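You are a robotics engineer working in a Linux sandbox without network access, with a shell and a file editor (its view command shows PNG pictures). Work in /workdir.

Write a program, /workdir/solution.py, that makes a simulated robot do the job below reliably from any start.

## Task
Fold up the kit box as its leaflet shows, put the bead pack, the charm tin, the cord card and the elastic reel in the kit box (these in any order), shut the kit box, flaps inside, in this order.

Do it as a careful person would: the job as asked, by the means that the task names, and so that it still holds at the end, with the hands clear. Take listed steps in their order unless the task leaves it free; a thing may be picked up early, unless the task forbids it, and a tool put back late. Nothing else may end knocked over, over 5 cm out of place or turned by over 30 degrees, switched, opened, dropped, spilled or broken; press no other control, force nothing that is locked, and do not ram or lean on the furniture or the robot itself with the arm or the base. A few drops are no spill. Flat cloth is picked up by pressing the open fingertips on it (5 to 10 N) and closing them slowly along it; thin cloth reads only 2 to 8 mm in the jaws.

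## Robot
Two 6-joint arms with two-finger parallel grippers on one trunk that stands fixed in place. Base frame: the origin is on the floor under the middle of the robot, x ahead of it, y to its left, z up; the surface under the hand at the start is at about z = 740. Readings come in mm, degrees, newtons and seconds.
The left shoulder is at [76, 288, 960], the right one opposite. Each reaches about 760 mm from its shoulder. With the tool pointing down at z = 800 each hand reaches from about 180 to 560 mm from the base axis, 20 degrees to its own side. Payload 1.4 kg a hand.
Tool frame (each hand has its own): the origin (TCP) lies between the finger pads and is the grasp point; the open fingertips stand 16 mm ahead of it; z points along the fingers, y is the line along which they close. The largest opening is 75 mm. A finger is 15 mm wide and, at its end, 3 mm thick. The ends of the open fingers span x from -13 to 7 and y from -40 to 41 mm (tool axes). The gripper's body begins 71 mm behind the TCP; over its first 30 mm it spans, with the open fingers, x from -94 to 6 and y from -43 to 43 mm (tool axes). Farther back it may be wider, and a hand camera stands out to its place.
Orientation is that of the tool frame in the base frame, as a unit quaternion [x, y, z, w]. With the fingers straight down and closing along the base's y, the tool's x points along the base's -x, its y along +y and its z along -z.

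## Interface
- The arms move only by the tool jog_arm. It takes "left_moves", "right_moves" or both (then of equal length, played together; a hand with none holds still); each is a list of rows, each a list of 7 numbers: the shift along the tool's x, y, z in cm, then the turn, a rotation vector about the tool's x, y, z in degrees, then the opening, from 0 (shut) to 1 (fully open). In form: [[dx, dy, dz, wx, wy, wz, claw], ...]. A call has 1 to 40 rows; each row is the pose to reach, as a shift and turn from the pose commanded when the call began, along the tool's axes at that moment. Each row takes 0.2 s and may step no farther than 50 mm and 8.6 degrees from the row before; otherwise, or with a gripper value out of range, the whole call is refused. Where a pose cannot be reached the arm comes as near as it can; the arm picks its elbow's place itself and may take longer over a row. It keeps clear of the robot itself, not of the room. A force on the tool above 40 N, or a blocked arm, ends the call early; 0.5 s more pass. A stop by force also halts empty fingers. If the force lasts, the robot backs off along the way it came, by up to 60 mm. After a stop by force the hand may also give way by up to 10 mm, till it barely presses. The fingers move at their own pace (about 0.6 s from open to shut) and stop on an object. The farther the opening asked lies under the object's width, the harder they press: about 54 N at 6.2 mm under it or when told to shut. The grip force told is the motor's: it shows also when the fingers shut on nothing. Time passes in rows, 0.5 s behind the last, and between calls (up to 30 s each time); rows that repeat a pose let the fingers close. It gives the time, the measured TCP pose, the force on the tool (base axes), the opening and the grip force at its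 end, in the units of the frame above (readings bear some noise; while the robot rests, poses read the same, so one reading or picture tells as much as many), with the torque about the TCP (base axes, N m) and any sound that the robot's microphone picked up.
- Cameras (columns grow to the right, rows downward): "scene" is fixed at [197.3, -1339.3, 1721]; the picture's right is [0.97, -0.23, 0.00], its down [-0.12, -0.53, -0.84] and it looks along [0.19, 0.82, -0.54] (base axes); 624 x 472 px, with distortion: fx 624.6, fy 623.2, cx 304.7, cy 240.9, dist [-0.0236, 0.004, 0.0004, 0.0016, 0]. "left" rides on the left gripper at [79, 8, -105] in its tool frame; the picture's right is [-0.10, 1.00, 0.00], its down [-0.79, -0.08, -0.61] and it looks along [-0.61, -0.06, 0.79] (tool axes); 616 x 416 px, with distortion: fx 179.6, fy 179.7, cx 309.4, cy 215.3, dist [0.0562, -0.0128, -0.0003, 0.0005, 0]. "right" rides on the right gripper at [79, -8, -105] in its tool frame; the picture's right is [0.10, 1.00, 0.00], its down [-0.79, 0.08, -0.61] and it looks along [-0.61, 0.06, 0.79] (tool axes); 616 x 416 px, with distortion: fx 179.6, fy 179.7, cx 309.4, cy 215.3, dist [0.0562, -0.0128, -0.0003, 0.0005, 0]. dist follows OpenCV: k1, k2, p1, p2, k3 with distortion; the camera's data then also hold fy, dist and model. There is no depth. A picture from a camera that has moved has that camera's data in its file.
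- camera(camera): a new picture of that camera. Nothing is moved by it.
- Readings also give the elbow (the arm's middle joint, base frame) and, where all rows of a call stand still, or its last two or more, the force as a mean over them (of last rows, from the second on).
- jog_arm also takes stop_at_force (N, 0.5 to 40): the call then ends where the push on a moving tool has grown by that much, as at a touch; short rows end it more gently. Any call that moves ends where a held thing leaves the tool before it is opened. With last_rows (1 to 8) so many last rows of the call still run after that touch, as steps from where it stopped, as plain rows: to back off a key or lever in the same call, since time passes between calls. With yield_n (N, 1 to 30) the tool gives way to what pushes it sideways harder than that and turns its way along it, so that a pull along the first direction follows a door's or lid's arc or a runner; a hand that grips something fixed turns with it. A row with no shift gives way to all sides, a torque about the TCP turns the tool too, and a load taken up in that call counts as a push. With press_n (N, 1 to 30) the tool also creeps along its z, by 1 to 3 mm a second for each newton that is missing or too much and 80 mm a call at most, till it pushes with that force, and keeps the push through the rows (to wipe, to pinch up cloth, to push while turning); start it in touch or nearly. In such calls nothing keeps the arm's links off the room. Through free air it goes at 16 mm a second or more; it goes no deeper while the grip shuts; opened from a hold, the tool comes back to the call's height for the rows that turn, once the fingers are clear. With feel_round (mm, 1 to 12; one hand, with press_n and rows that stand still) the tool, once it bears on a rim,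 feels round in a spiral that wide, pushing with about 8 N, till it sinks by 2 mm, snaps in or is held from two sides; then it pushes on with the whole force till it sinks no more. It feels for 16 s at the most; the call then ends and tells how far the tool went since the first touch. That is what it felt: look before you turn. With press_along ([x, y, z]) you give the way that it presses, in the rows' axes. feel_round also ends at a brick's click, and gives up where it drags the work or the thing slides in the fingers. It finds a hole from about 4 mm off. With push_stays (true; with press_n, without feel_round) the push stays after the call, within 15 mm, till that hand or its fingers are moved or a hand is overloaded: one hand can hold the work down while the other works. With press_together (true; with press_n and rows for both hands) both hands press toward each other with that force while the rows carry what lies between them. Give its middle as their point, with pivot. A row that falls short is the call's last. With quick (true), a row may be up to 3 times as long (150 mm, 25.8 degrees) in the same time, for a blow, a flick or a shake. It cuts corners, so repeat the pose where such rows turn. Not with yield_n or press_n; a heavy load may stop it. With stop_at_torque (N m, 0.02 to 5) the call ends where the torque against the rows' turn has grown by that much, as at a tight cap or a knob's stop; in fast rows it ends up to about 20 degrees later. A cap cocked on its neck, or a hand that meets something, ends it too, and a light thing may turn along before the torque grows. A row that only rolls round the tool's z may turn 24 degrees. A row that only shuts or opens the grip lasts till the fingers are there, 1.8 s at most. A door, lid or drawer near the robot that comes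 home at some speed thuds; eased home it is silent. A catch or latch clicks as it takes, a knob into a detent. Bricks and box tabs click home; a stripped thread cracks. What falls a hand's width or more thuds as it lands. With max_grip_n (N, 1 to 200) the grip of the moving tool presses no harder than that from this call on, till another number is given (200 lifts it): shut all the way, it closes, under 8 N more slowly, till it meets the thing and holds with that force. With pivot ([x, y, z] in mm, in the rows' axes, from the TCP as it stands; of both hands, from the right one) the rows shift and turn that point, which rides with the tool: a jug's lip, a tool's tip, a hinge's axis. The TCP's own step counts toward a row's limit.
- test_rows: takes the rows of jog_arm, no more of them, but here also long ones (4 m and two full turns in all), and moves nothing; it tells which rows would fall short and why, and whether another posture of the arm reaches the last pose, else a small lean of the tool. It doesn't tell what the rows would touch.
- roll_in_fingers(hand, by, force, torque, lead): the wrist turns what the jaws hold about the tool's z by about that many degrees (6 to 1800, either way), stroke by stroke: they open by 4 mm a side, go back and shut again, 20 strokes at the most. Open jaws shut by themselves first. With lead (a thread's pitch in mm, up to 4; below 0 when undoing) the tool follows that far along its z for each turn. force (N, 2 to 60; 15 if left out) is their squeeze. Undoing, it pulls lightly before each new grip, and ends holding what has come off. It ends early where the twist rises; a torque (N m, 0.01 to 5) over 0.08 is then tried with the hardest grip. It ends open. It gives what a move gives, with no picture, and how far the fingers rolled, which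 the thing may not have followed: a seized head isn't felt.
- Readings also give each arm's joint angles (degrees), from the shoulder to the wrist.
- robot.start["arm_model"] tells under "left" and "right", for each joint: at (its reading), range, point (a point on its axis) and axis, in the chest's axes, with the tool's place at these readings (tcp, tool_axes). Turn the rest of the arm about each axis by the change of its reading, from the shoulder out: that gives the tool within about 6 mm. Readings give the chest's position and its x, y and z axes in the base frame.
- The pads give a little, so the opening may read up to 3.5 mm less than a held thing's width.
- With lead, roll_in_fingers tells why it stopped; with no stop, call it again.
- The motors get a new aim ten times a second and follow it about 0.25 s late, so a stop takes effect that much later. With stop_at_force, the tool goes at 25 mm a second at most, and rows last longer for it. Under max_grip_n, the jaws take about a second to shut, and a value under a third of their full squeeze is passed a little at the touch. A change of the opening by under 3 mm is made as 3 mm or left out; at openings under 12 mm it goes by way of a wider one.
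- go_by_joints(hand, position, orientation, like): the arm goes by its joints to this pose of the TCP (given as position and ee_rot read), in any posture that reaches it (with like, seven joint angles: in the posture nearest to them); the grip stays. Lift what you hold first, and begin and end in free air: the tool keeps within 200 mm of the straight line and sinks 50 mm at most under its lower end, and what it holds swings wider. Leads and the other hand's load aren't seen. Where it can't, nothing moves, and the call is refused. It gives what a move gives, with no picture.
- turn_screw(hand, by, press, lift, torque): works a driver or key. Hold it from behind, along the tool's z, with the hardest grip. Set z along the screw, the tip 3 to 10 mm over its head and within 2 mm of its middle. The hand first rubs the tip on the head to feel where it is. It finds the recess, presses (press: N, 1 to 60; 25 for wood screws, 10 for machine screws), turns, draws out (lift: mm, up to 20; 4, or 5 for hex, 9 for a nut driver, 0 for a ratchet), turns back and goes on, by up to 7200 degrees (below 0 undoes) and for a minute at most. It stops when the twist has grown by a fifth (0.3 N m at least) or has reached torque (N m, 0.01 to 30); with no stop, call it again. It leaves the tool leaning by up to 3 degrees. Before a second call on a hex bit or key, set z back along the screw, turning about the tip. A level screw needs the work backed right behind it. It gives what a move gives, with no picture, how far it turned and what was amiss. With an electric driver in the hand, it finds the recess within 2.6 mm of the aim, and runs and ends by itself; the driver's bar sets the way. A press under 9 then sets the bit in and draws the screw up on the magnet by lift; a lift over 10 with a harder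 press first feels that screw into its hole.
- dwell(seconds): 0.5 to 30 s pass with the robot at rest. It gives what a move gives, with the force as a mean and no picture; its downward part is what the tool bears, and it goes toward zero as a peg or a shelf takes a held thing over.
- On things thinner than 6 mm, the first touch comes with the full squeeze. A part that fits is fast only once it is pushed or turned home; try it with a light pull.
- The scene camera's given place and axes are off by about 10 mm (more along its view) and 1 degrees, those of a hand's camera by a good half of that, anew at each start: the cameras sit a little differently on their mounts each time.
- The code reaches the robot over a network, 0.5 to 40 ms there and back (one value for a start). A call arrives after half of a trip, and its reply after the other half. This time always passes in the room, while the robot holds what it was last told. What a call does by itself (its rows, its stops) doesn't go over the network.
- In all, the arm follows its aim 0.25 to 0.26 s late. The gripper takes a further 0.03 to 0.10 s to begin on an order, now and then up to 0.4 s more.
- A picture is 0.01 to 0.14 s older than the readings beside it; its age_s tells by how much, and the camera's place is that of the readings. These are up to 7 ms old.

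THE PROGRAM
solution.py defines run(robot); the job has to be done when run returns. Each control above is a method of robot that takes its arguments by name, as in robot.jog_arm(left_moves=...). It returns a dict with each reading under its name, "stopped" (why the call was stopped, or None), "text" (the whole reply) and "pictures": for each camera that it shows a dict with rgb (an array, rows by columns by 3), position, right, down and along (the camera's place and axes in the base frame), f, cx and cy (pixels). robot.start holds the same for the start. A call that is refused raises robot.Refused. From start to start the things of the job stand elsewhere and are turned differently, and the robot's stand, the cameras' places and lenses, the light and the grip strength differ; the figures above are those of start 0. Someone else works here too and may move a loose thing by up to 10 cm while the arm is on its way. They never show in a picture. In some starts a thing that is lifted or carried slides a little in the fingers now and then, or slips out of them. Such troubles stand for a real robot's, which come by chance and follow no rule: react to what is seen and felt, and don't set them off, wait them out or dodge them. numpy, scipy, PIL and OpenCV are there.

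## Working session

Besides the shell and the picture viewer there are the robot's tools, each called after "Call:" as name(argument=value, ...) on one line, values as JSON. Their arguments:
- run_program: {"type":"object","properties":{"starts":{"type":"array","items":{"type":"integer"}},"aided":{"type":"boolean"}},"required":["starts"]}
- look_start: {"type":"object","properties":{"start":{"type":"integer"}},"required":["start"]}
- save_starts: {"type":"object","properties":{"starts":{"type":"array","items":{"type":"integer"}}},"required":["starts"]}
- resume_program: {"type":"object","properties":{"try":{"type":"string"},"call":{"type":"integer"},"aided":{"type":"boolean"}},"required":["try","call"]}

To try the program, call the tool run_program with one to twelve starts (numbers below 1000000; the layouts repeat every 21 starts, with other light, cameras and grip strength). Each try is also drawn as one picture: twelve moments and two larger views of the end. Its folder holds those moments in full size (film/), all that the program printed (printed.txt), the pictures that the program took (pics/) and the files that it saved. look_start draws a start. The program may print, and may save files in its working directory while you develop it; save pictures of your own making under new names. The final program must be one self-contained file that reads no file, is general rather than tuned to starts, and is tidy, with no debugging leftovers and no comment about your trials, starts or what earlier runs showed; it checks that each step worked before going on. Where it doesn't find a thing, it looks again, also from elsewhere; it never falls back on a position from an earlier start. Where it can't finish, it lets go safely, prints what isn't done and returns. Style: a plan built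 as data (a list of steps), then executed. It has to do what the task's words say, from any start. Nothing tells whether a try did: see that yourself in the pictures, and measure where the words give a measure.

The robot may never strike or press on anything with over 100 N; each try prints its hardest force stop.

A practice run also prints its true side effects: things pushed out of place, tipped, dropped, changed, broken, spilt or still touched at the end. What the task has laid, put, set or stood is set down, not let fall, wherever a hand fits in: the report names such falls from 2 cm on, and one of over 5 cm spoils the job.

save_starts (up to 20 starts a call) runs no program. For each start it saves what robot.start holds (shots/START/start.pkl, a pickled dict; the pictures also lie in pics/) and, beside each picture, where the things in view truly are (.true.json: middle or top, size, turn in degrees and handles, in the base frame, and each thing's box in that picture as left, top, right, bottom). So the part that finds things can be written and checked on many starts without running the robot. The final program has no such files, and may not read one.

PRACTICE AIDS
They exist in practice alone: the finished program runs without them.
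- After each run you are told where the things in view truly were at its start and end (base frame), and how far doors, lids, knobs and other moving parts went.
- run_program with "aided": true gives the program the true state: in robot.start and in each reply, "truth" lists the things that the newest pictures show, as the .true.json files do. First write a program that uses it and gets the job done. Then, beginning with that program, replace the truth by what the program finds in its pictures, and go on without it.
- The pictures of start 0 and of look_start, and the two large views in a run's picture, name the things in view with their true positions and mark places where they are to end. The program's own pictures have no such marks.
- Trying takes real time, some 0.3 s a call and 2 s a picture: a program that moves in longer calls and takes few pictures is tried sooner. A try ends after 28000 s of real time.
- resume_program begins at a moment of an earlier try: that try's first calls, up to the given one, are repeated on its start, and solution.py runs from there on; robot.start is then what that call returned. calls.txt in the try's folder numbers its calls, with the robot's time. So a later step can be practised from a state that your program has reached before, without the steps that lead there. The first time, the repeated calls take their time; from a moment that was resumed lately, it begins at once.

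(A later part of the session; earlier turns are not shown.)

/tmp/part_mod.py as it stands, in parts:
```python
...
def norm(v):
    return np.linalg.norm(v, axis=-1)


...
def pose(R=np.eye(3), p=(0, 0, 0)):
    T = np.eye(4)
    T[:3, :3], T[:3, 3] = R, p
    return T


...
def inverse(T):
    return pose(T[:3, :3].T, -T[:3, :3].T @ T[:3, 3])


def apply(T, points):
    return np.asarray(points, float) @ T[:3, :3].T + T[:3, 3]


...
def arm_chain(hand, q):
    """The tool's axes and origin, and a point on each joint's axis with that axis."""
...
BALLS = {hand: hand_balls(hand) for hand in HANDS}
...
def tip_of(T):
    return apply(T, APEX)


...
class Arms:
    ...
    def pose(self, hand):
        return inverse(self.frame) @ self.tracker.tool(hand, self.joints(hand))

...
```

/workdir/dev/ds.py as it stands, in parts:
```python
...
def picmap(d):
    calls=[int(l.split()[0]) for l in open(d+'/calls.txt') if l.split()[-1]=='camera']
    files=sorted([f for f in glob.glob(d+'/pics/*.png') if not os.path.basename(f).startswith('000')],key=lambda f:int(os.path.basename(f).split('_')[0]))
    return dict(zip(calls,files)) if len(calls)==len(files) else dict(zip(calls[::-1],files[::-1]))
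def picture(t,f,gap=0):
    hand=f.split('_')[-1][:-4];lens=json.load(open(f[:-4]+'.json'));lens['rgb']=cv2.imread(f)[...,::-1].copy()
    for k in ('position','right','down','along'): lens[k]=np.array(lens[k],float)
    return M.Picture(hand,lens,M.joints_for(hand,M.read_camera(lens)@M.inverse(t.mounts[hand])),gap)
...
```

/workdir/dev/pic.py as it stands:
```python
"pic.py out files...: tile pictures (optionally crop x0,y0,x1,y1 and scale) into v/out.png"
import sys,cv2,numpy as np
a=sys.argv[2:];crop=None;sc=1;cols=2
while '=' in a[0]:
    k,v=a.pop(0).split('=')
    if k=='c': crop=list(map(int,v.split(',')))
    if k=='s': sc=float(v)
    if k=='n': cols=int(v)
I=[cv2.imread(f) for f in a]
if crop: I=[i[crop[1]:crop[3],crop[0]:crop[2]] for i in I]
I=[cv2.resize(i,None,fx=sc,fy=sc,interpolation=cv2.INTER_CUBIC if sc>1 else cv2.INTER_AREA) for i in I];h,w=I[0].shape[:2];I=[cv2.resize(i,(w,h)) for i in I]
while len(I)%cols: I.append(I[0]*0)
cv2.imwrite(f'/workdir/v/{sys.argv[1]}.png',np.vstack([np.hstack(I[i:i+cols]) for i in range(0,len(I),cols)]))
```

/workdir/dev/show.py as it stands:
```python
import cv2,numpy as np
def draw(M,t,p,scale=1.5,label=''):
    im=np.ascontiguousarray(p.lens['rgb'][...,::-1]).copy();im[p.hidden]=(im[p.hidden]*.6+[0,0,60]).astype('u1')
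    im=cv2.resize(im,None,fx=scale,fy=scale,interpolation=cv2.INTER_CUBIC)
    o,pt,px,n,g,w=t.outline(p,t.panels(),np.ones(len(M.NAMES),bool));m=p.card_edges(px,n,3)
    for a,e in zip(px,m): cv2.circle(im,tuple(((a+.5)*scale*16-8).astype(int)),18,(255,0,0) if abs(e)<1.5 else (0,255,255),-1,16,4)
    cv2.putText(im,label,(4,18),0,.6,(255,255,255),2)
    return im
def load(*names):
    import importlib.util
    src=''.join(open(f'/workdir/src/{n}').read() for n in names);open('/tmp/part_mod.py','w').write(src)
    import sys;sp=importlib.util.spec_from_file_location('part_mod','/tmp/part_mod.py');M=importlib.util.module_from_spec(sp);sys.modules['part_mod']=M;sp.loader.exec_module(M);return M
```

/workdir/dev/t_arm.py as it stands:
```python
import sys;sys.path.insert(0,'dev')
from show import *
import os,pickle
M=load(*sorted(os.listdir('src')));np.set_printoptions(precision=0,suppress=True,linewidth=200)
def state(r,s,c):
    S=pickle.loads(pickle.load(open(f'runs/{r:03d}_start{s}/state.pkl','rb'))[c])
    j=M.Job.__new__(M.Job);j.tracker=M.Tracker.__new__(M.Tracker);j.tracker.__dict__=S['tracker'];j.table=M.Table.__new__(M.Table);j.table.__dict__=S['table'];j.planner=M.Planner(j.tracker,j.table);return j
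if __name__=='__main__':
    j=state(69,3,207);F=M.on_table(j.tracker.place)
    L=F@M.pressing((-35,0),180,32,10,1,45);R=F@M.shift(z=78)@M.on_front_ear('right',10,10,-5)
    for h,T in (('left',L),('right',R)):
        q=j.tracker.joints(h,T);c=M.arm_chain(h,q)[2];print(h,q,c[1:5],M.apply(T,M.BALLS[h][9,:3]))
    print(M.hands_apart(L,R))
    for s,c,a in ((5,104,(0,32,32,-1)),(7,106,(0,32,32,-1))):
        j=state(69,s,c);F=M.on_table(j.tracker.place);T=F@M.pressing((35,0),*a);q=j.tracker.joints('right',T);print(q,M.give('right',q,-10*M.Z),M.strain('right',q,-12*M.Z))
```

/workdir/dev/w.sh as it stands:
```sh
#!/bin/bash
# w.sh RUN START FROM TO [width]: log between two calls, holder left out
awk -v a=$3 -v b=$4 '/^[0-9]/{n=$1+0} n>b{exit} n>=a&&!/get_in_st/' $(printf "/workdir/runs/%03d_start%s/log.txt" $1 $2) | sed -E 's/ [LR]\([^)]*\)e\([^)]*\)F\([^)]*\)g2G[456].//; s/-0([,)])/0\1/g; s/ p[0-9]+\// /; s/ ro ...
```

View /workdir/v/a.png

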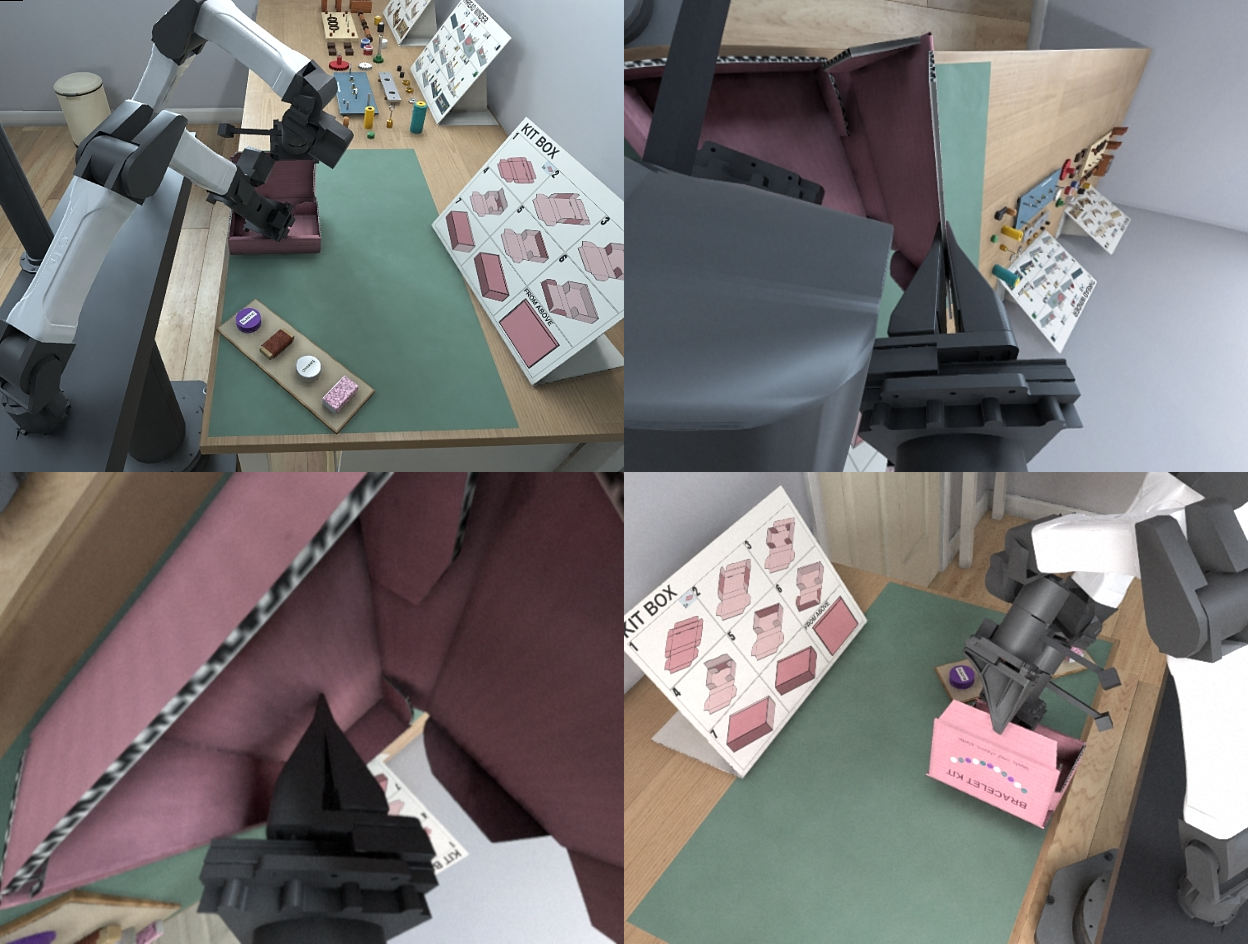

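```bash
cd /workdir && bash dev/w.sh 73 108 394 401 170; bash dev/w.sh 73 122 134 141 190; bash dev/w.sh 73 124 548 555 190; bash dev/w.sh 73 118 143 147 250; sed -n '/^def hands_apart/,/^def [a-z_]*(/p;/^BALLS/,/^$/p' src/a_geometry.py; grep -n "^def \|^[A-Z_]* *=" src/a_geometry.py
```

```text
396 hold R(-3,13,9)e(-3,-2,-2)
397 hold R(-1,14,6)e(-1,-1,5)F(0,0,-2)
398 hold R(0,14,9)e(0,-1,7)F(0,0,-7)
399 hold R(0,14,10)e(0,-1,8)F(0,0,-10)
400 p1898 L(-3,258,53)e(-3,0,0)g34 R(0,14,10)e(0,-1,8)F(0,0,-10)
401 p1899 L(-3,233,15)e(-3,-1,-1)g34 R(0,14,10)e(0,-1,8)F(0,0,-10)
136 hold R(33,-3,13)e(-2,-3,1)
137 hold R(34,0,5)e(-1,0,4)F(0,0,-2)
138 hold R(33,1,7)e(-2,1,5)F(0,0,-7)
139 hold R(27,0,14)e(-8,0,13)F(0,0,-9) !! stopped in row 2 (right hand): the arm was blocked (hand on something outside); the commanded pose is now the measured one
   FAILED stopped in row 2 (right hand): the arm was blocked (hand on something outside); the commanded pose is now the measured one
548 steer L(1,9,71)e(1,1,3)F(0,0,0) R(2,-61,49)e(2,-6,-1)F(0,3,2) lid=66 flap=88
549 steer L(1,10,71)e(1,2,3)F(0,0,-1) R(3,-54,48)e(3,-4,-3)F(0,4,2) bw=89 flap=99
550 steer L(1,10,72)e(1,2,4)F(0,-1,-2) R(3,-53,49)e(3,-3,-2)F(0,4,3) flap=101
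551 steer L(1,9,72)e(1,2,7)F(0,-1,-3) R(2,-50,49)e(2,1,-2)F(0,5,3) bw=91 lid=64 flap=108
552 steer L(2,8,68)e(2,2,8)F(0,-2,-5) R(1,-49,50)e(1,2,-1)F(0,5,3) lid=67 flap=111
553 steer L(2,8,59)e(2,4,2)F(0,-2,-7) R(-2,-59,46)e(-2,-8,-5)F(0,4,4) bw=86 lid=84 flap=91 !! stopped in row 2 (right hand): the arm was blocked (hand on something outside); the commanded po
   FAILED stopped in row 2 (right hand): the arm was blocked (hand on something outside); the commanded pose is now the measured one
143 p1747 L(-101,-98,24)e(-7,-2,-3)g22 R(35,-1,4)e(0,-1,3)F(0,0,-11) LS=74 lfe=5
144 p1748 L(-82,-93,26)e(0,-1,-1)g6 R(35,-1,4)e(0,-1,3)F(0,0,-11) LS=83 lfe=29
145 p1749 L(-80,-33,26)e(13,-7,-1)g7 R(30,-1,10)e(-5,-1,9)F(0,0,-11) LS=80 lfe=146 box(-3,-2,0;1;t0) !! stopped in row 26 (right hand): the force on the tool passed its limit at 40 N (the readings are from after the stop); the commanded pose is now t
   FAILED stopped in row 26 (right hand): the force on the tool passed its limit at 40 N (the readings are from after the stop); the commanded pose is now the measured one
BALLS = {hand: hand_balls(hand) for hand in HANDS}

def hands_apart(left, right):
    """The gap between the two hands at these tool poses."""
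    a, b = apply(left, BALLS["left"][:, :3]), apply(right, BALLS["right"][:, :3])
    return (norm(a[:, None] - b) - BALLS["left"][:, 3, None] - BALLS["right"][:, 3]).min()


def attitude(toward, lean, pitch=0.0, side=1):
17:HANDS = ("left", "right")
18:OTHER = {"left": "right", "right": "left"}
19:SIGN = {"left": -1.0, "right": 1.0}
20:TABLE = 740.0
30:def cos(angle):
34:def sin(angle):
38:def bearing(x, y):
42:def wrap(angle):
46:def norm(v):
50:def unit(v):
55:def turn(axis, angle):
62:def rotation_vector(R):
66:def pose(R=np.eye(3), p=(0, 0, 0)):
72:def shift(x=0.0, y=0.0, z=0.0):
76:def inverse(T):
80:def apply(T, points):
84:def about(point, axis, angle):
90:def blend(A, B, share):
96:def steps_between(A, B, mm, degrees):
102:def on_table(places):
115:def grid(*ranges):
121:SHOULDER = {"left": np.array([60.0, 300.0, 960.0]), "right": np.array([60.0, -300.0, 960.0])}
123:WRIST_TO_TCP = np.array([44.0, 0.0, 166.3])
124:LIMITS = np.array([[-148, 173], [-88, 118], [2, 175], [-88, 88], [2, 178], [-118, 118]], float)
125:APEX = np.array([6.5, 0.0, 15.5])       # the point of the shut fingers, in the tool frame
126:OPENING = 75.0
129:def arm_chain(hand, q):
144:def tool_at(hand, q):
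148:def joints_for(hand, T):
168:def joint_slack(q):
174:def hand_balls(hand):
183:BALLS = {hand: hand_balls(hand) for hand in HANDS}
186:def hands_apart(left, right):
192:def attitude(toward, lean, pitch=0.0, side=1):
202:def facing(camera, pitch=0.0):
207:def reach(point, R, across=0.0):
212:def tip_of(T):
```

```bash
cd /workdir && sed -n 553,555p runs/073_start124/calls.txt | cut -c1-200; ls runs/073_start124 runs/073_start124/film; cat dev/t_lead.py | head -30; sed -n 120,184p src/a_geometry.py; grep -h "!! stopped" runs/07[23]_start*/log.txt | grep -o "stopped in.*" | sed 's/row [0-9]*//' | cut -c1-150 | sort | uniq -c
```

```text
553 822.4 s jog_arm
554 823.1 s go_by_joints
555 823.9 s go_by_joints
runs/073_start124:
calls.txt
film
film.png
log.txt
pics
printed.txt
solution.py
state.pkl

runs/073_start124/film:
00_0s.png
01_44s.png
02_68s.png
03_121s.png
04_152s.png
05_225s.png
06_279s.png
07_394s.png
08_488s.png
09_672s.png
10_787s.png
11_874s.png
import sys,os;sys.path.insert(0,'dev')
from show import *
M=load(*sorted(os.listdir('src')));np.set_printoptions(precision=0,suppress=True,linewidth=200)
def cmd(h,T,F,push):
    q=M.joints_for(h,F@T);lead=M.give(h,q,F[:3,:3]@np.array(push,float))[0]
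    return M.tool_at(h,q+(1+M.FLEX)*lead),M.tool_at(h,q)
F=M.on_table((434,145,-12))
for al,p in ((10,28),(10,15),(35,28),(35,15)):
  for hp in (30,15,-15):
    o=[]
    for st,push in ((90,(0,7,0)),(150,(0,4,-7)),(200,(0,-3,-7)),(235,(0,1,-1)),(235,(0,-5,-5)),(250,(0,0,-14))):
        Lc,L=cmd('left',M.on_side('left',90,15,hp),F,(0,-push[1]/2,-16));Rc,R=cmd('right',M.at_front(al,p,st),F,push)
        o.append('%.0f/%.0f'%(M.hands_apart(L,R),M.hands_apart(Lc,Rc)))
    print(al,p,hp,o,M.apply(M.inverse(F),M.tip_of(Lc)),M.apply(M.inverse(F)@Lc,(-44,0,-166))-M.apply(M.inverse(F)@L,(-44,0,-166)))
print([ (s,round(M.front_gap(s))) for s in range(100,260,10)])

SHOULDER = {"left": np.array([60.0, 300.0, 960.0]), "right": np.array([60.0, -300.0, 960.0])}
SHOULDER_LINK, UPPER_ARM, FOREARM, FOREARM_BEND, WRIST_LINK = 20.0, 264.0, 252.2, 13.76, 74.0
WRIST_TO_TCP = np.array([44.0, 0.0, 166.3])
LIMITS = np.array([[-148, 173], [-88, 118], [2, 175], [-88, 88], [2, 178], [-118, 118]], float)
APEX = np.array([6.5, 0.0, 15.5])       # the point of the shut fingers, in the tool frame
OPENING = 75.0


def arm_chain(hand, q):
    """The tool's axes and origin, and a point on each joint's axis with that axis."""
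    s, q = SIGN[hand], np.moveaxis(q, -1, 0)
    swing = turn(Z, s * q[0])
    shoulder = SHOULDER[hand] + SHOULDER_LINK * swing[..., 0]
    elbow = shoulder + UPPER_ARM * (swing @ turn(Y, q[1]))[..., 2]
    knuckle = elbow + FOREARM * (swing @ turn(Y, q[1] + q[2] - FOREARM_BEND))[..., 2]
    pitched = swing @ turn(Y, q[1] + q[2] + q[3])
    wrist = knuckle + WRIST_LINK * pitched[..., 2]
    R = pitched @ turn(X, s * (q[4] - 90)) @ turn(Z, s * q[5])
    points = np.stack([shoulder - SHOULDER_LINK * swing[..., 0], shoulder, elbow, knuckle, wrist, wrist], -2)
    axes = np.stack([s * swing[..., 2], *[swing[..., 1]] * 3, s * pitched[..., 0], s * R[..., 2]], -2)
    return R, wrist + R @ WRIST_TO_TCP, points, axes


def tool_at(hand, q):
    return pose(*arm_chain(hand, q)[:2])


def joints_for(hand, T):
    """The joint angles for tool poses; out of reach, the elbow's comes out overstretched."""
    s, R = SIGN[hand], T[..., :3, :3]
    w = T[..., :3, 3] - R @ WRIST_TO_TCP - SHOULDER[hand]
    heading = bearing(w[..., 0], w[..., 1])
    c, n = cos(heading)[..., None], sin(heading)[..., None]
    ahead, aside = c * R[..., 0, :] + n * R[..., 1, :], c * R[..., 1, :] - n * R[..., 0, :]
    yaw = -np.degrees(np.arcsin(np.clip(aside[..., 2], -1, 1)))
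    pitch = bearing(R[..., 2, 2], ahead[..., 2]) % 360
    roll = bearing(aside[..., 1], aside[..., 0])
    out = np.hypot(w[..., 0], w[..., 1]) - SHOULDER_LINK - WRIST_LINK * sin(pitch)
    up = w[..., 2] - WRIST_LINK * cos(pitch)
    span = np.hypot(out, up)
    cosine = (span ** 2 - UPPER_ARM ** 2 - FOREARM ** 2) / (2 * UPPER_ARM * FOREARM)
    bend = np.degrees(np.arccos(np.clip(cosine, -1, 1)))
    lift = bearing(up, out) - bearing(UPPER_ARM + FOREARM * cos(bend), FOREARM * sin(bend))
    elbow = bend + FOREARM_BEND - np.maximum(span - UPPER_ARM - FOREARM, 0)
    return np.stack([s * heading, lift, elbow, pitch - lift - elbow, 90 + s * yaw, s * roll], -1)


def joint_slack(q):
    """How far the joints stay from their limits and the elbow from being straight."""
    slack = np.minimum(q - LIMITS[:, 0], LIMITS[:, 1] - q).min(-1)
    return np.minimum(slack, 0.6 * (q[..., 2] - FOREARM_BEND - 18))


def hand_balls(hand):
    """Spheres (x, y, z, radius) in the tool frame that cover a gripper and its camera."""
    body = [(x, y, -86, 22) for x in (-76, -44, -12) for y in (-25, 25)]
    neck = [(-44, 0, z, 33) for z in (-120, -145)] + [(-44, 0, -166, 40)]
    camera = [(80, -8 * SIGN[hand], -116, 24), (45, 0, -125, 10), (15, 0, -125, 10)]
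    fingers = [(-20, 0, -50, 22), (-50, 0, -58, 20), (-8, 0, -18, 14)]
    return np.array(body + neck + camera + fingers, float)


BALLS = {hand: hand_balls(hand) for hand in HANDS}

      2 stopped in  (left hand): the arm was blocked (arm near the other arm); the commanded pose is now the measured one
      2 stopped in  (left hand): the force on the tool passed its limit at 40 N (the readings are from after the stop); the commanded pose is now the measured
      4 stopped in  (left hand): the held thing left the tool; the commanded pose is now the measured one
     11 stopped in  (right hand): the arm was blocked (hand on something outside); the commanded pose is now the measured one
      4 stopped in  (right hand): the arm was blocked; the commanded pose is now the measured one
      2 stopped in  (right hand): the force on the tool passed its limit at 40 N (the readings are from after the stop); the commanded pose is now the measure
      3 stopped in  (right hand): the held thing left the tool; the commanded pose is now the measured one
```

```bash
cd /workdir && cat > /tmp/g.py <<'E'
import sys;sys.path.insert(0,'dev')
from ds import *
for s,c,l,r,img in((108,392,(26,34,84,83,124,36),(57,57,80,16,106,88),410),(110,422,(36,33,86,79,132,31),(50,44,106,-8,82,62),440),(109,None,(2,51,84,38,49,-76),(44,43,89,8,79,34),343)):
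    S=sorted(pickle.load(open(f'runs/073_start{s}/state.pkl','rb')));j=state(73,s,c or max(k for k in S if k<img));t=j.tracker;F=M.inverse(j.arms.frame);P={}
    for h,q in(('left',l),('right',r)):
        R,o,C,A=M.arm_chain(h,np.array(q)+t.x[t.OFFSET[h]]);b=t.x[t.BASE[h]];P[h]=(M.pose(R,o+b),C+b,A)
        print(s,h,'elbow,knuckle,wrist',M.apply(F,C[2:5]+b).tolist().__repr__()[:0],M.apply(F,C[2:5]+b).ravel(),'body',M.apply(F@P[h][0],(-44,0,-86)),'cam',M.apply(F@P[h][0],(80,0,-116)),'tip',M.tip_of(F@P[h][0]))
    B=M.apply(P['left'][0],M.BALLS['left'][:,:3]);C=P['right'][1]
    for n,p in(('knuckle',C[3]),('wrist',C[4]),('mid',(C[3]+C[4])/2),('fore',C[3]*.75+C[2]*.25)): print('  ',n,M.norm(B-p)-M.BALLS['left'][:,3])
    pic=picture(t,picmap(f'runs/073_start{s}')[img-1].replace('scene','scene'),2) if 0 else None
P=picmap('runs/073_start109');Q=picmap('runs/073_start110')
os.system(f"python3 dev/pic.py a {P[342]} {Q[440]}")
E
python3 /tmp/g.py
```

```text
Traceback (most recent call last):
  File "/tmp/g.py", line 4, in <module>
    S=sorted(pickle.load(open(f'runs/073_start{s}/state.pkl','rb')));j=state(73,s,c or max(k for k in S if k<img));t=j.tracker;F=M.inverse(j.arms.frame);P={}
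                                                                                                                                           ^^^^^^
AttributeError: 'Job' object has no attribute 'arms'
```

View /workdir/v/a.png

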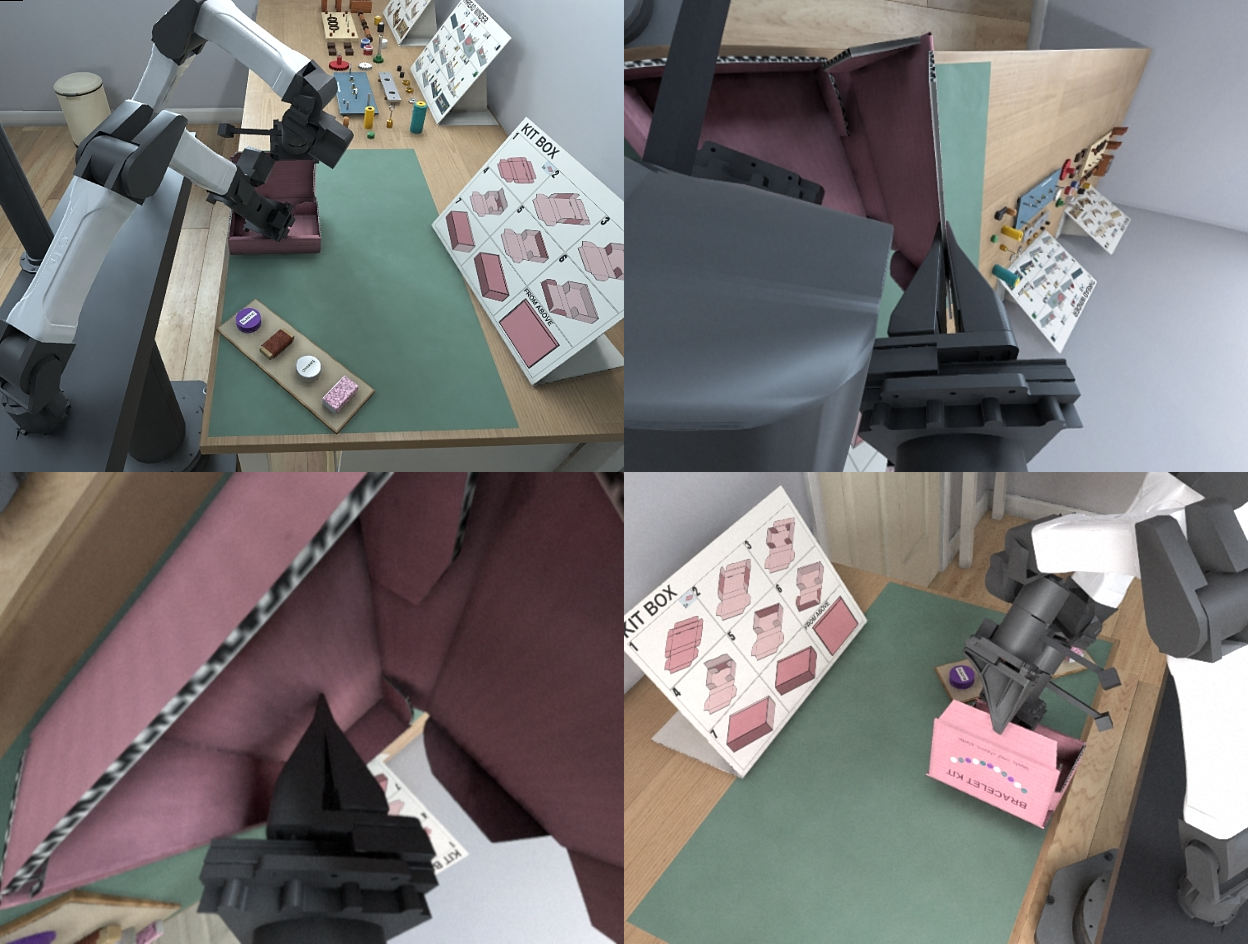

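```bash
cd /workdir && sed -i 's/F=M.inverse(j.arms.frame)/F=M.inverse(M.on_table(t.place))/' /tmp/g.py && python3 /tmp/g.py
```

```text
108 left elbow,knuckle,wrist  [-141.   54.  439.   73.  -63.  376.   48.  -49.  307.] body [ 49.   5. 248.] cam [-76. -14. 270.] tip [ -1.  73. 172.]
108 right elbow,knuckle,wrist  [-201. -269.  369.  -82.  -97.  228.  -59.  -64.  166.] body [-18. -42. 101.] cam [-121.   33.   97.] tip [-1. 19.  7.]
   knuckle [160. 183. 133. 159. 107. 138. 126. 125. 120.  77.  89. 105. 143. 162. 164.]
   wrist [140. 170. 114. 149.  90. 131. 126. 135. 138. 100. 111. 119. 115. 137. 125.]
   mid [147. 174. 119. 150.  93. 130. 122. 126. 125.  83.  94. 106. 125. 146. 142.]
   fore [210. 230. 184. 207. 161. 186. 169. 161. 149. 113. 130. 147. 199. 216. 223.]
110 left elbow,knuckle,wrist  [-174.   67.  445.   33.  -59.  377.   17.  -49.  306.] body [ 32.   6. 249.] cam [-96.   2. 253.] tip [  1.  82. 171.]
110 right elbow,knuckle,wrist  [-121. -270.  414.  -23. -131.  227.    1.  -97.  166.] body [ 19. -54. 101.] cam [-108.  -55.  101.] tip [-6.  6.  8.]
   knuckle [123. 158. 110. 148. 104. 143. 100.  91.  81. 135. 124. 116. 148. 150. 180.]
   wrist [102. 147.  90. 138.  86. 136. 103. 108. 108. 145. 136. 127. 120. 124. 143.]
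   mid [108. 149.  95. 139.  89. 135.  96.  95.  90. 136. 125. 116. 130. 133. 159.]
   fore [169. 195. 157. 184. 150. 178. 133. 116.  98. 156. 148. 144. 194. 196. 229.]
109 left elbow,knuckle,wrist  [-126.  143.  390.   84.  101.  257.   96.   98.  184.] body [ 96.  45. 125.] cam [ 96. 157.  64.] tip [96. 14. 16.]
109 right elbow,knuckle,wrist  [-246. -289.  415.  -67. -165.  288.  -33. -141.  227.] body [  -3. -105.  162.] cam [-127. -117.  135.] tip [-11. -58.  59.]
   knuckle [250. 278. 278. 304. 306. 330. 283. 288. 287. 404. 384. 358. 310. 286. 332.]
   wrist [187. 216. 214. 240. 242. 266. 224. 233. 235. 342. 324. 298. 242. 219. 261.]
   mid [217. 246. 245. 271. 274. 298. 253. 260. 260. 372. 353. 327. 276. 252. 296.]
   fore [311. 341. 338. 366. 366. 392. 343. 348. 345. 462. 443. 417. 371. 348. 392.]
```

View /workdir/v/a.png

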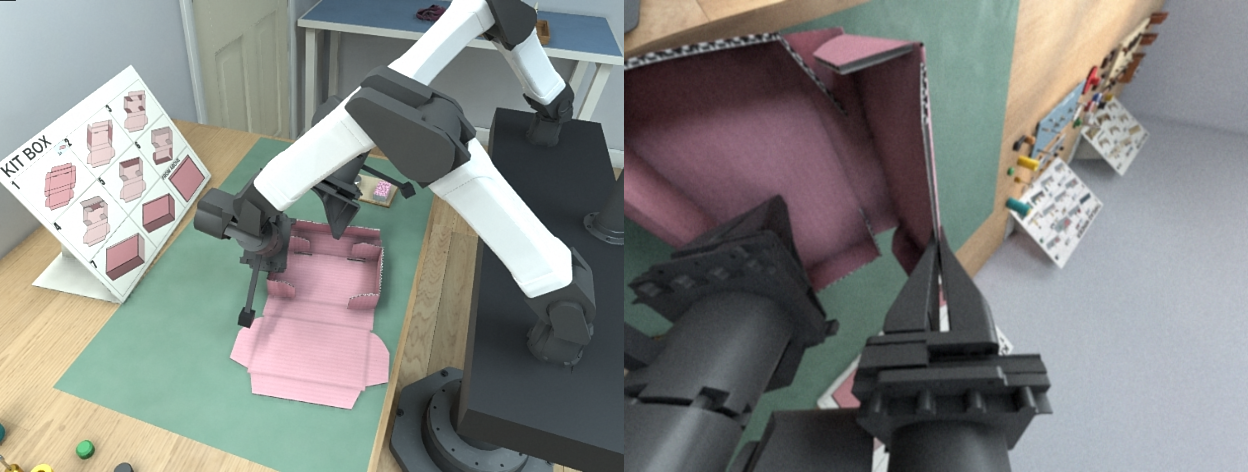

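```bash
cd /workdir && bash dev/w.sh 73 109 334 341 210; bash dev/w.sh 73 109 232 241 230
```

```text
336 pinch L(98,15,16)e(-1,0,-3)g48
337 pinch/grip L(95,15,15)e(-2,0,-4)g2G54 RS=90
338 p1860
339 take_up R(-36,-166,52)e(-2,5,6)g66
340 take_up R(3,-122,57)e(15,-6,31)g65
341 take_up R(-13,-56,59)e(-1,1,0)F(0,3,0)g50G1 fw=65 rfe=88 MOVED  pack(-6,10) !! the right forearm leant on something, up to 8 N
   pics@344 2,51,0,84,38,49,-76 44,43,0,89,8,79,34
232 f R(40,-64,70)e(2,1,4)F(0,4,-2)g47 lfe=99 wt=17 iw=13 rfe=93
233 f R(39,-58,66)e(1,2,4)F(0,4,-3)g47 lfe=108 wt=28 rfe=96
234 f R(38,-52,60)e(0,4,3)F(0,3,-5)g50 wt=41 rfe=99
235 f R(37,-49,58)e(1,2,6)F(0,2,-5)g47 wt=43 iw=19
236 f R(36,-45,47)e(0,4,-2)F(0,2,-7)g47 lfe=106 RS=84 wt=62
237 f R(33,-48,29)e(-1,-2,-11)F(0,-1,-7)g42 lfe=90 fw=88 RS=90 wt=98 rfe=91
238 f R(33,-61,19)e(0,-13,-8)F(0,-5,-7)g37G1 iw=56 rfe=90
239 f R(32,-56,22)e(0,-1,8)F(0,-6,-3)g23G4 box(-3,-5,0;-1;t0) !! stopped in row 3 (left hand): the force on the tool passed its limit at 40 N (the readings are from after the stop); the commanded pose is now the measured one
   FAILED stopped in row 3 (left hand): the force on the tool passed its limit at 40 N (the readings are from after the stop); the commanded pose is now the measured one
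```

```bash
cd /workdir && for s in 106 108 109 110 111 118 121 122 124; do echo -n "#$s "; grep -A200 "^== 6 " runs/073_start$s/log.txt | grep -B200 -m1 "^== 7" | grep -E "team@|click" | cut -c1-130 | sed 's/^ *//' | tr '\n' '|' | sed 's/!! heard//g' | cut -c1-420; echo; done; bash dev/w.sh 73 109 244 312 190 | cut -c1-190
```

```text
#106 team@212 [('r', [-1, 10, 25]), ('l', ['right', 90, 28, 42])] margin 10|244 p1866/draw_in L(97,30,18)e(-1,3,-1)F(0,3,-11)g2G52 R(10,-57,8)e(0,4,4)F(0,0,-14)g9G11 wt=82 iw=99 : click, click|

#108 team@234 [('r', [-1, 10, 38]), ('l', ['right', 90, 15, 42])] margin 8|266 p1866/draw_in L(97,17,15)e(-2,4,-4)F(0,3,-12)g2G54 R(7,-61,9)e(-3,0,5)F(0,0,-13)g9G10 iw=100 wt=80 RS=89 : click, clic|

#109 
#110 team@242 [('r', [-1, -15, 38]), ('l', ['right', 90, 15, 42])] margin 10|273 p1866/draw_in L(98,18,16)e(2,5,-3)F(0,3,-13)g2G54 R(-18,-57,13)e(-3,4,9)F(0,0,-10)g9G10 iw=100 wt=81 : click, click|

#111 team@233 [('l', [1, -35, 25]), ('r', ['right', 90, 28, 42])] margin 10|268 p1866/draw_in L(-32,-61,8)e(3,0,4)F(0,0,-17)g9G22 R(96,30,19)e(0,5,0)F(0,2,-10)g2G56 iw=100 wt=80 RS=90 box(2,-2,-1;-0;t0) !! |

#118 team@211 [('l', [1, -35, 25]), ('r', ['right', 90, 15, 42])] margin 6|243 p1866/draw_in L(-33,-58,3)e(2,3,-1)F(0,0,-17)g9G10 R(97,16,19)e(-1,3,0)F(0,3,-13)g2G60 wt=83 iw=97 box(3,-1,-1;0;t0) :|

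#121 team@266 [('r', [-1, -35, 38]), ('l', ['right', 90, 15, 42])] margin 9|FAILED the tabs did not click|team@344 [('r', [-1, -35, 38]), ('l', ['right', 90, 15, 30])] margin 6|375 p1866/draw_in L(96,18,16)e(1,7,-3)F(0,3,-13)g2G56 R(-36,-57,8)e(-1,4,4)F(0,0,-11)g9G11 wt=80 iw=100 box(-2,2,-1;-2;t0) !! hear|

#122 team@236 [('l', [1, -35, 25]), ('r', ['right', 90, 28, 42])] margin 10|287 p1867/press_hom L(-37,-57,48)e(-2,3,2)F(0,0,-12) R(96,31,18)e(1,4,-1)F(0,3,-11)g2G55 wt=81 iw=98 : click, click|

#124 team@204 [('r', [-1, -35, 25]), ('l', ['right', 90, 15, 42])] margin 10|235 p1866/draw_in L(97,18,15)e(-1,5,-4)F(0,3,-11)g2G58 R(-40,-58,5)e(-5,3,1)F(0,0,-13)g9G12 iw=100 wt=81 RS=90 : click, cl|

   look@247 ok n2 fit74,98 place(420,156,10) off(-1,1,0;0.3)
248 view/rise L(-94,25,127)e(1,1,1)g19 R(36,-60,121)e(-2,-2,-4)g60
249 view/travel L(-27,81,174)e(-1,1,-1)g75 R(-121,-308,174)e(-2,2,-1)g75
   look@251 ok n2 fit96,121 place(419,155,11) off(1,1,0;-0.6)
252 view/travel L(53,25,125)e(-3,1,-1)g75 R(-18,-197,135)e(-1,-2,0)g75
   look@254 ok n2 fit46,50 place(419,156,10) off(0,-1,0;1.0)
255 view/travel L(-10,47,138)e(1,0,2)g75 R(-37,-274,126)e(0,0,0)g75
   look@257 ok n2 fit5,6 place(420,156,10) off(-1,0,0;-0.0)
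258 view/travel L(10,12,135)e(-2,0,-1)g75 R(-71,-278,154)e(-2,0,-2)g75
   look@260 ok n2 fit10,17 place(420,156,10) off(0,-1,0;-0.2)
261 look/travel L(-96,23,125)e(0,-1,-1)g19 R(34,-57,124)e(-4,0,-1)g60
   scanned fw=54(51) wt=80(54) iw=0(30)
   team@261 [('r', [-1, 10, 25]), ('l', ['right', 90, 28, 42])] margin 10
262 approach/rise R(33,-57,120)e(-1,0,-6)g60
263 approach/travel L(97,28,124)e(0,0,-1)g48 R(7,-136,120)e(0,0,-5)
   look@265 ok n2 fit39,59 place(422,156,10) off(-2,0,0;-0.2)
266 pinch L(101,28,18)e(-1,0,-1)g48
267 pinch/grip L(97,27,17)e(0,-1,-2)g2G51 RS=90 rfe=87
268 p1860
269 take_up R(-11,-126,107)e(2,-1,-1)g61
270 take_up R(12,-80,48)e(1,-1,-1)g61
271 take_up R(8,-47,59)e(-3,2,11)F(0,3,0)g46 lfe=88 fw=79 wt=49 iw=25 rfe=89 !! stopped in row 10 (right hand): the held thing left the tool; the commanded pose is now the measured one
274 take_up R(9,-39,58)e(-2,10,10)F(0,3,0)g46G1 fw=84
275 f R(8,-63,37)e(-2,-17,-5)F(0,0,-5)g42 lfe=86 fw=52 wt=58 iw=30 rfe=87
276 f R(-14,-75,5)e(-22,-27,-22)F(0,-2,-7)g38 fw=46 wt=54
277 f R(-10,-72,13)e(-17,-16,-1)F(0,-4,-4)g21G11 fw=61 wt=37 iw=26 !! stopped in row 3 (right hand): the held thing left the tool; the commanded pose is now the measured one
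280 f R(-10,-73,10)e(-17,-18,-4)F(0,-4,-4)g22G5
281 draw_in R(-9,-73,6)e(-19,-20,1)F(0,0,-4)g32 fw=50 wt=48 iw=26
282 draw_in R(-2,-64,21)e(-12,-3,15)g4G14 lfe=89 fw=87 wt=2 iw=10 rfe=89
283 draw_in R(4,-66,19)e(-6,-5,13)g17 lfe=87 fw=76 wt=18 iw=21
284 draw_in R(4,-67,20)e(-6,-6,1)g17 fw=74 wt=20
285 draw_in R(4,-62,22)e(-6,-1,3)g3G12 lfe=89 fw=89 wt=-1 iw=8
286 draw_in R(5,-58,22)e(-5,3,18)F(0,0,-13)g3G11
287 draw_in R(5,-58,22)e(-5,3,18)F(0,0,-12)g3G11
288 draw_in R(10,-68,15)e(0,-7,9)g30 lfe=86 fw=60 wt=27 iw=19
289 draw_in R(11,-69,57)e(1,-8,-5)g30 fw=56 rfe=88
290 press_hom R(10,-72,60)e(0,-3,-2)g30 fw=54
291 press_hom R(9,-78,60)e(-1,-18,2)g2G54 fw=60 wt=21 iw=13
292 press_hom/steer R(9,-78,60)e(-1,-18,9)F(0,2,0)g2G53
293 press_hom/steer R(10,-77,60)e(0,-17,9)F(0,4,-2)g2G54
294 press_hom R(10,-78,59)e(0,-18,13)F(0,4,-2)g2G54 fw=59
295 press_hom R(9,-77,60)e(-1,-17,14)F(0,4,-6)g2G54 wt=23 iw=14 box(1,2,-1;-0;t0)
296 press_hom R(5,-95,22)e(-5,-35,-24)F(0,4,-12)g2G54 fw=-0 wt=60 iw=39 rfe=84 box(0,5,-1;-2;t0)
297 press_hom R(6,-93,47)e(1,1,-15)g2G54 fw=35 wt=31 iw=31 rfe=86 box(0,4,-1;-1;t0)
298 press_hom R(7,-81,56)e(-3,-24,-2)g2G54 fw=51 wt=25 iw=20 box(0,4,-1;-1;t0)
299 press_hom/steer R(8,-81,56)e(-2,-24,5)F(0,3,0)g2G54 box(0,4,-1;-1;t0)
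300 press_hom/steer R(8,-81,56)e(-2,-24,5)F(0,5,0)g2G53 box(0,4,-1;-1;t0)
301 press_hom R(8,-81,56)e(-2,-24,10)F(0,5,-2)g2G54 box(0,5,-1;-1;t0)
302 press_hom R(8,-86,48)e(-2,-29,2)F(0,5,-6)g2G54 fw=36 wt=41 box(0,5,0;-1;t0)
303 press_hom R(5,-94,22)e(-5,-37,-24)F(0,5,-12)g2G54 fw=-0 wt=61 iw=38 rfe=84 box(1,6,-1;-2;t0)
304 press_hom R(10,-90,53)e(5,4,-9)g2G54 fw=43 wt=26 iw=27 rfe=87 box(1,5,0;-1;t0)
305 press_hom R(9,-84,54)e(-1,-21,-4)g2G54 fw=45 iw=23 box(1,5,-1;-1;t0)
306 press_hom/steer R(9,-84,53)e(-1,-21,2)F(0,2,1)g2G54 box(1,5,-1;-1;t0)
307 press_hom/steer R(9,-84,53)e(-1,-21,2)F(0,5,0)g2G54 box(1,5,-1;-1;t0)
308 press_hom R(9,-85,52)e(-1,-22,6)F(0,5,-2)g2G54 fw=42 wt=32 iw=22 box(1,5,-1;-1;t0)
309 press_hom R(8,-89,44)e(-2,-26,-2)F(0,5,-6)g2G54 fw=29 wt=44 iw=24 box(1,6,0;-1;t0)
310 press_hom R(6,-93,22)e(-4,-30,-24)F(0,5,-12)g2G54 fw=-0 wt=60 iw=38 rfe=84 box(2,7,-1;-2;t0)
311 ease L(98,31,17)e(-1,-2,-2)g2G50 R(6,-98,21)e(-1,-6,-1)g2G54 wt=58 box(2,7,0;-2;t0)
312 p1869 L(100,31,18)e(1,-2,-1)g24 RS=82 box(2,7,0;-1;t0)
   FAILED the tabs did not click
```

```bash
cd /workdir && bash dev/w.sh 73 121 282 302 170 | cut -c1-170; for s in 106 110 111 122; do echo "#$s"; grep -A200 "^== 6 " runs/073_start$s/log.txt | grep -B200 -m1 "^== 7" | grep -E "^[0-9]+ (roll/follow|p18[0-9]*/roll|.*draw_in)" | tail -n +12 | head -12 | sed -E 's/ [LR]\(9[0-9],[^ ]*//; s/p1866\///; s/roll\/follow/f/' | cut -c1-130; done; sed -n '/^def at_front/,/^$/p' src/g_strokes.py
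```

```text
282 f R(-33,-82,69)e(-1,1,-1)F(0,2,0)g45 fw=84 RS=90 lfe=88 box(0,2,-1;-1;t0)
283 f R(-32,-72,70)e(-1,3,0)F(0,3,-1)g44 rfe=90 fw=91 lfe=91
284 f R(-30,-64,70)e(-1,2,3)F(0,4,-2)g47 rfe=93 wt=18 iw=12 box(0,3,-1;-1;t0)
285 f R(-31,-58,67)e(-1,1,4)F(0,3,-3)g47 rfe=94 wt=28 lfe=93 box(0,2,-1;-1;t0)
286 f R(-31,-51,59)e(-1,5,1)F(0,3,-4)g50 wt=45 lfe=95 box(0,2,-1;-1;t0)
287 f R(-33,-47,52)e(-2,3,0)F(0,2,-5)g46 wt=62 lfe=97 box(0,2,-1;-1;t0)
288 f R(-35,-46,42)e(-2,1,-2)F(0,0,-5)g44 wt=82 LS=88
289 f R(-35,-48,34)e(-1,-2,-1)F(0,-1,-5)g41 rfe=90 wt=97 lfe=94 LS=91
290 f R(-37,-55,25)e(-1,-8,-3)F(0,-3,-7)g41G2 iw=38
291 f R(-39,-59,16)e(-2,-8,-2)F(0,-5,-5)g28G2 iw=57 lfe=92 box(-1,-3,-1;0;t0)
292 draw_in R(-39,-52,5)e(-4,1,0)F(0,0,-4)g32 fw=88 wt=91 iw=61 lfe=89
293 draw_in R(-36,-60,5)e(-1,1,-1)g8G56 fw=90 wt=69 iw=111 LS=88
294 draw_in R(-35,-57,6)e(0,4,0)g16G2 wt=73 iw=99
295 draw_in R(-35,-57,11)e(0,4,-8)g15G2 RS=92 box(-1,2,3;-0;t2)
296 draw_in R(-36,-59,12)e(-1,2,-7)g9G34 wt=71 iw=109 box(-1,2,3;-0;t2)
297 draw_in R(-37,-57,10)e(-2,4,6)F(0,0,-11)g9G33 RS=90
298 draw_in R(-37,-57,10)e(-2,4,6)F(0,0,-11)g9G34
299 draw_in R(-33,-58,10)e(2,3,4)g30 fw=88 wt=70 iw=93
300 draw_in R(-35,-62,59)e(0,-1,-3)g30 rfe=87 fw=52 wt=53 iw=62 lfe=85 LS=85
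301 press_hom R(-35,-62,61)e(0,-1,-1)g30
302 press_hom R(-32,-59,63)e(3,1,5)
#106
235 f R(11,-45,42)e(0,2,-2)F(0,-1,-5)g43G1 rfe=90 wt=82 LS=88 box(1,3,-1;-1;t0)
236 f R(10,-49,35)e(1,-3,-0)F(0,-2,-5)g40 wt=98 fw=89 lfe=92 LS=90
237 f R(8,-54,28)e(0,-7,-1)F(0,-4,-6)g40G2 iw=32
238 f R(7,-60,19)e(0,-10,-3)F(0,-6,-5)g32G2 iw=60 lfe=90
239 draw_in R(7,-49,6)e(-3,4,1)F(0,0,-4)g32G2 iw=51
240 draw_in R(8,-59,5)e(-2,2,-1)g8G50 wt=75 iw=106 LS=88
241 draw_in R(8,-60,5)e(-2,1,-1)g18 wt=77 iw=102
242 draw_in R(8,-60,15)e(-2,1,-4)g18
243 draw_in R(10,-59,18)e(0,2,-1)g9G11 wt=80
244 draw_in R(10,-57,8)e(0,4,4)F(0,0,-14)g9G11 wt=82 iw=99 !! heard: click, click
245 draw_in R(10,-57,8)e(0,4,4)F(0,0,-12)g8G52
246 draw_in R(11,-65,7)e(1,-4,1)g30 iw=97
#110
264 f R(-16,-45,40)e(-2,1,-2)F(0,0,-5)g44 wt=85 LS=89
265 f R(-16,-47,34)e(-1,-1,1)F(0,-1,-5)g41 wt=98 rfe=90 lfe=93 LS=90
266 f R(-18,-56,24)e(-2,-8,-4)F(0,-3,-7)g41G1 iw=39
267 f R(-20,-58,16)e(-3,-6,-1)F(0,-5,-4)g27G2 iw=58 lfe=91
268 draw_in R(-19,-49,5)e(-4,4,0)F(0,0,-4)g32G2 iw=51 wt=96 fw=88 lfe=90
269 draw_in R(-16,-61,5)e(-1,0,-1)g8G41 iw=110 wt=70 fw=90 LS=88
270 draw_in R(-16,-61,5)e(-1,0,-1)g16 iw=108
271 draw_in R(-17,-58,15)e(-2,3,-4)g17G2 iw=98
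272 draw_in R(-17,-61,15)e(-2,0,-4)g9G9 iw=110
273 draw_in R(-18,-57,13)e(-3,4,9)F(0,0,-10)g9G10 iw=100 wt=81 !! heard: click, click
274 draw_in R(-18,-56,13)e(-3,5,9)F(0,0,-10)g9G53
275 draw_in R(-14,-62,13)e(1,-1,7)g30
#111
255 f L(-37,-48,48)e(-1,1,1)F(0,1,-7)g44 wt=67 lfe=99
256 f L(-36,-47,38)e(0,0,-3)F(0,0,-7)g42 wt=87 rfe=90 lfe=97 LS=89
257 f L(-35,-52,29)e(-1,-5,-3)F(0,-2,-7)g42 iw=22 wt=98 lfe=93 box(2,-1,-1;-0;t0)
258 f L(-32,-60,21)e(0,-11,-2)F(0,-4,-5)g33G2 iw=48 box(2,-4,-1;1;t0)
259 f L(-33,-62,15)e(0,-6,1)F(0,-5,-3)g22G2 iw=80 wt=81 fw=88 RS=90 lfe=89 box(3,-7,0;1;t0) !! stopped in row 2 (left hand): the h
262 f L(-30,-68,13)e(3,-12,-1)F(0,-5,-3)g22G1 iw=82 wt=83 box(5,-8,-1;2;t0)
263 draw_in L(-28,-59,5)e(7,-6,-0)F(0,0,-4)g32 iw=75 box(4,-5,-1;1;t0)
264 draw_in L(-31,-62,5)e(4,-1,-1)g8G58 iw=111 wt=69 fw=90 box(2,-2,0;-0;t0)
265 draw_in L(-31,-59,5)e(4,2,-1)g17G1 iw=96 wt=73 box(2,-2,-1;-0;t0)
266 draw_in L(-30,-59,13)e(5,2,-6)g17G2 RS=92 box(2,-2,4;-0;t2)
267 draw_in L(-30,-62,15)e(5,-1,-4)g9G21 iw=110 wt=70 box(2,-2,4;-0;t3)
268 draw_in L(-32,-61,8)e(3,0,4)F(0,0,-17)g9G22 iw=100 wt=80 RS=90 box(2,-2,-1;-0;t0) !! heard: click, click
#122
258 f L(-35,-44,45)e(1,3,0)F(0,-1,-6)g44 lfe=111 LS=84 wt=71 rfe=100
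259 f L(-33,-44,38)e(2,2,-1)F(0,-2,-6)g41G1 LS=92 wt=87 rfe=91
260 f L(-34,-46,39)e(0,1,8)F(0,-4,-6)g41G2
261 f L(-34,-45,39)e(0,1,7)F(0,-5,-9)g41G1
262 f L(-34,-46,39)e(0,1,7)F(0,-5,-10)g41G1 iw=15
263 f L(-33,-45,39)e(1,1,8)F(0,-5,-10)g41G2 lfe=109
264 p1863/roll L(-34,-55,32)e(1,2,-4)F(0,0,-5)g16G7 lfe=90 LS=89 wt=90 iw=66 !! stopped in row 4 (left hand): the held thing left 
267 p1863/roll L(-33,-55,31)e(2,2,-5)F(0,0,-5)g16G7
268 p1863/roll L(-34,-50,39)e(0,-3,-1)g42 lfe=89 LS=86 fw=81 wt=66 iw=44 rfe=89
269 f L(-33,-50,28)e(1,-4,-5)F(0,-1,-6)g40 LS=88 fw=85 wt=73 iw=56
270 f L(-30,-58,18)e(3,-9,-6)F(0,-4,-5)g34G2 fw=88 wt=91 iw=64
271 f L(-30,-58,15)e(3,-2,1)F(0,-5,-3)g22G2 iw=68 box(2,-3,-1;1;t0)
def at_front(side, along, pitch, stage):
    R = turn(Y, side * pitch * np.clip((stage - 50) / 80, 0, 1)) @ attitude(270, front_lean(stage), 0, side)
    return reach(front_contact(along, stage)[0] + 2.5 * R[:, 0], R, -side * (front_gap(stage) / 2 + HALF_CARD))
```

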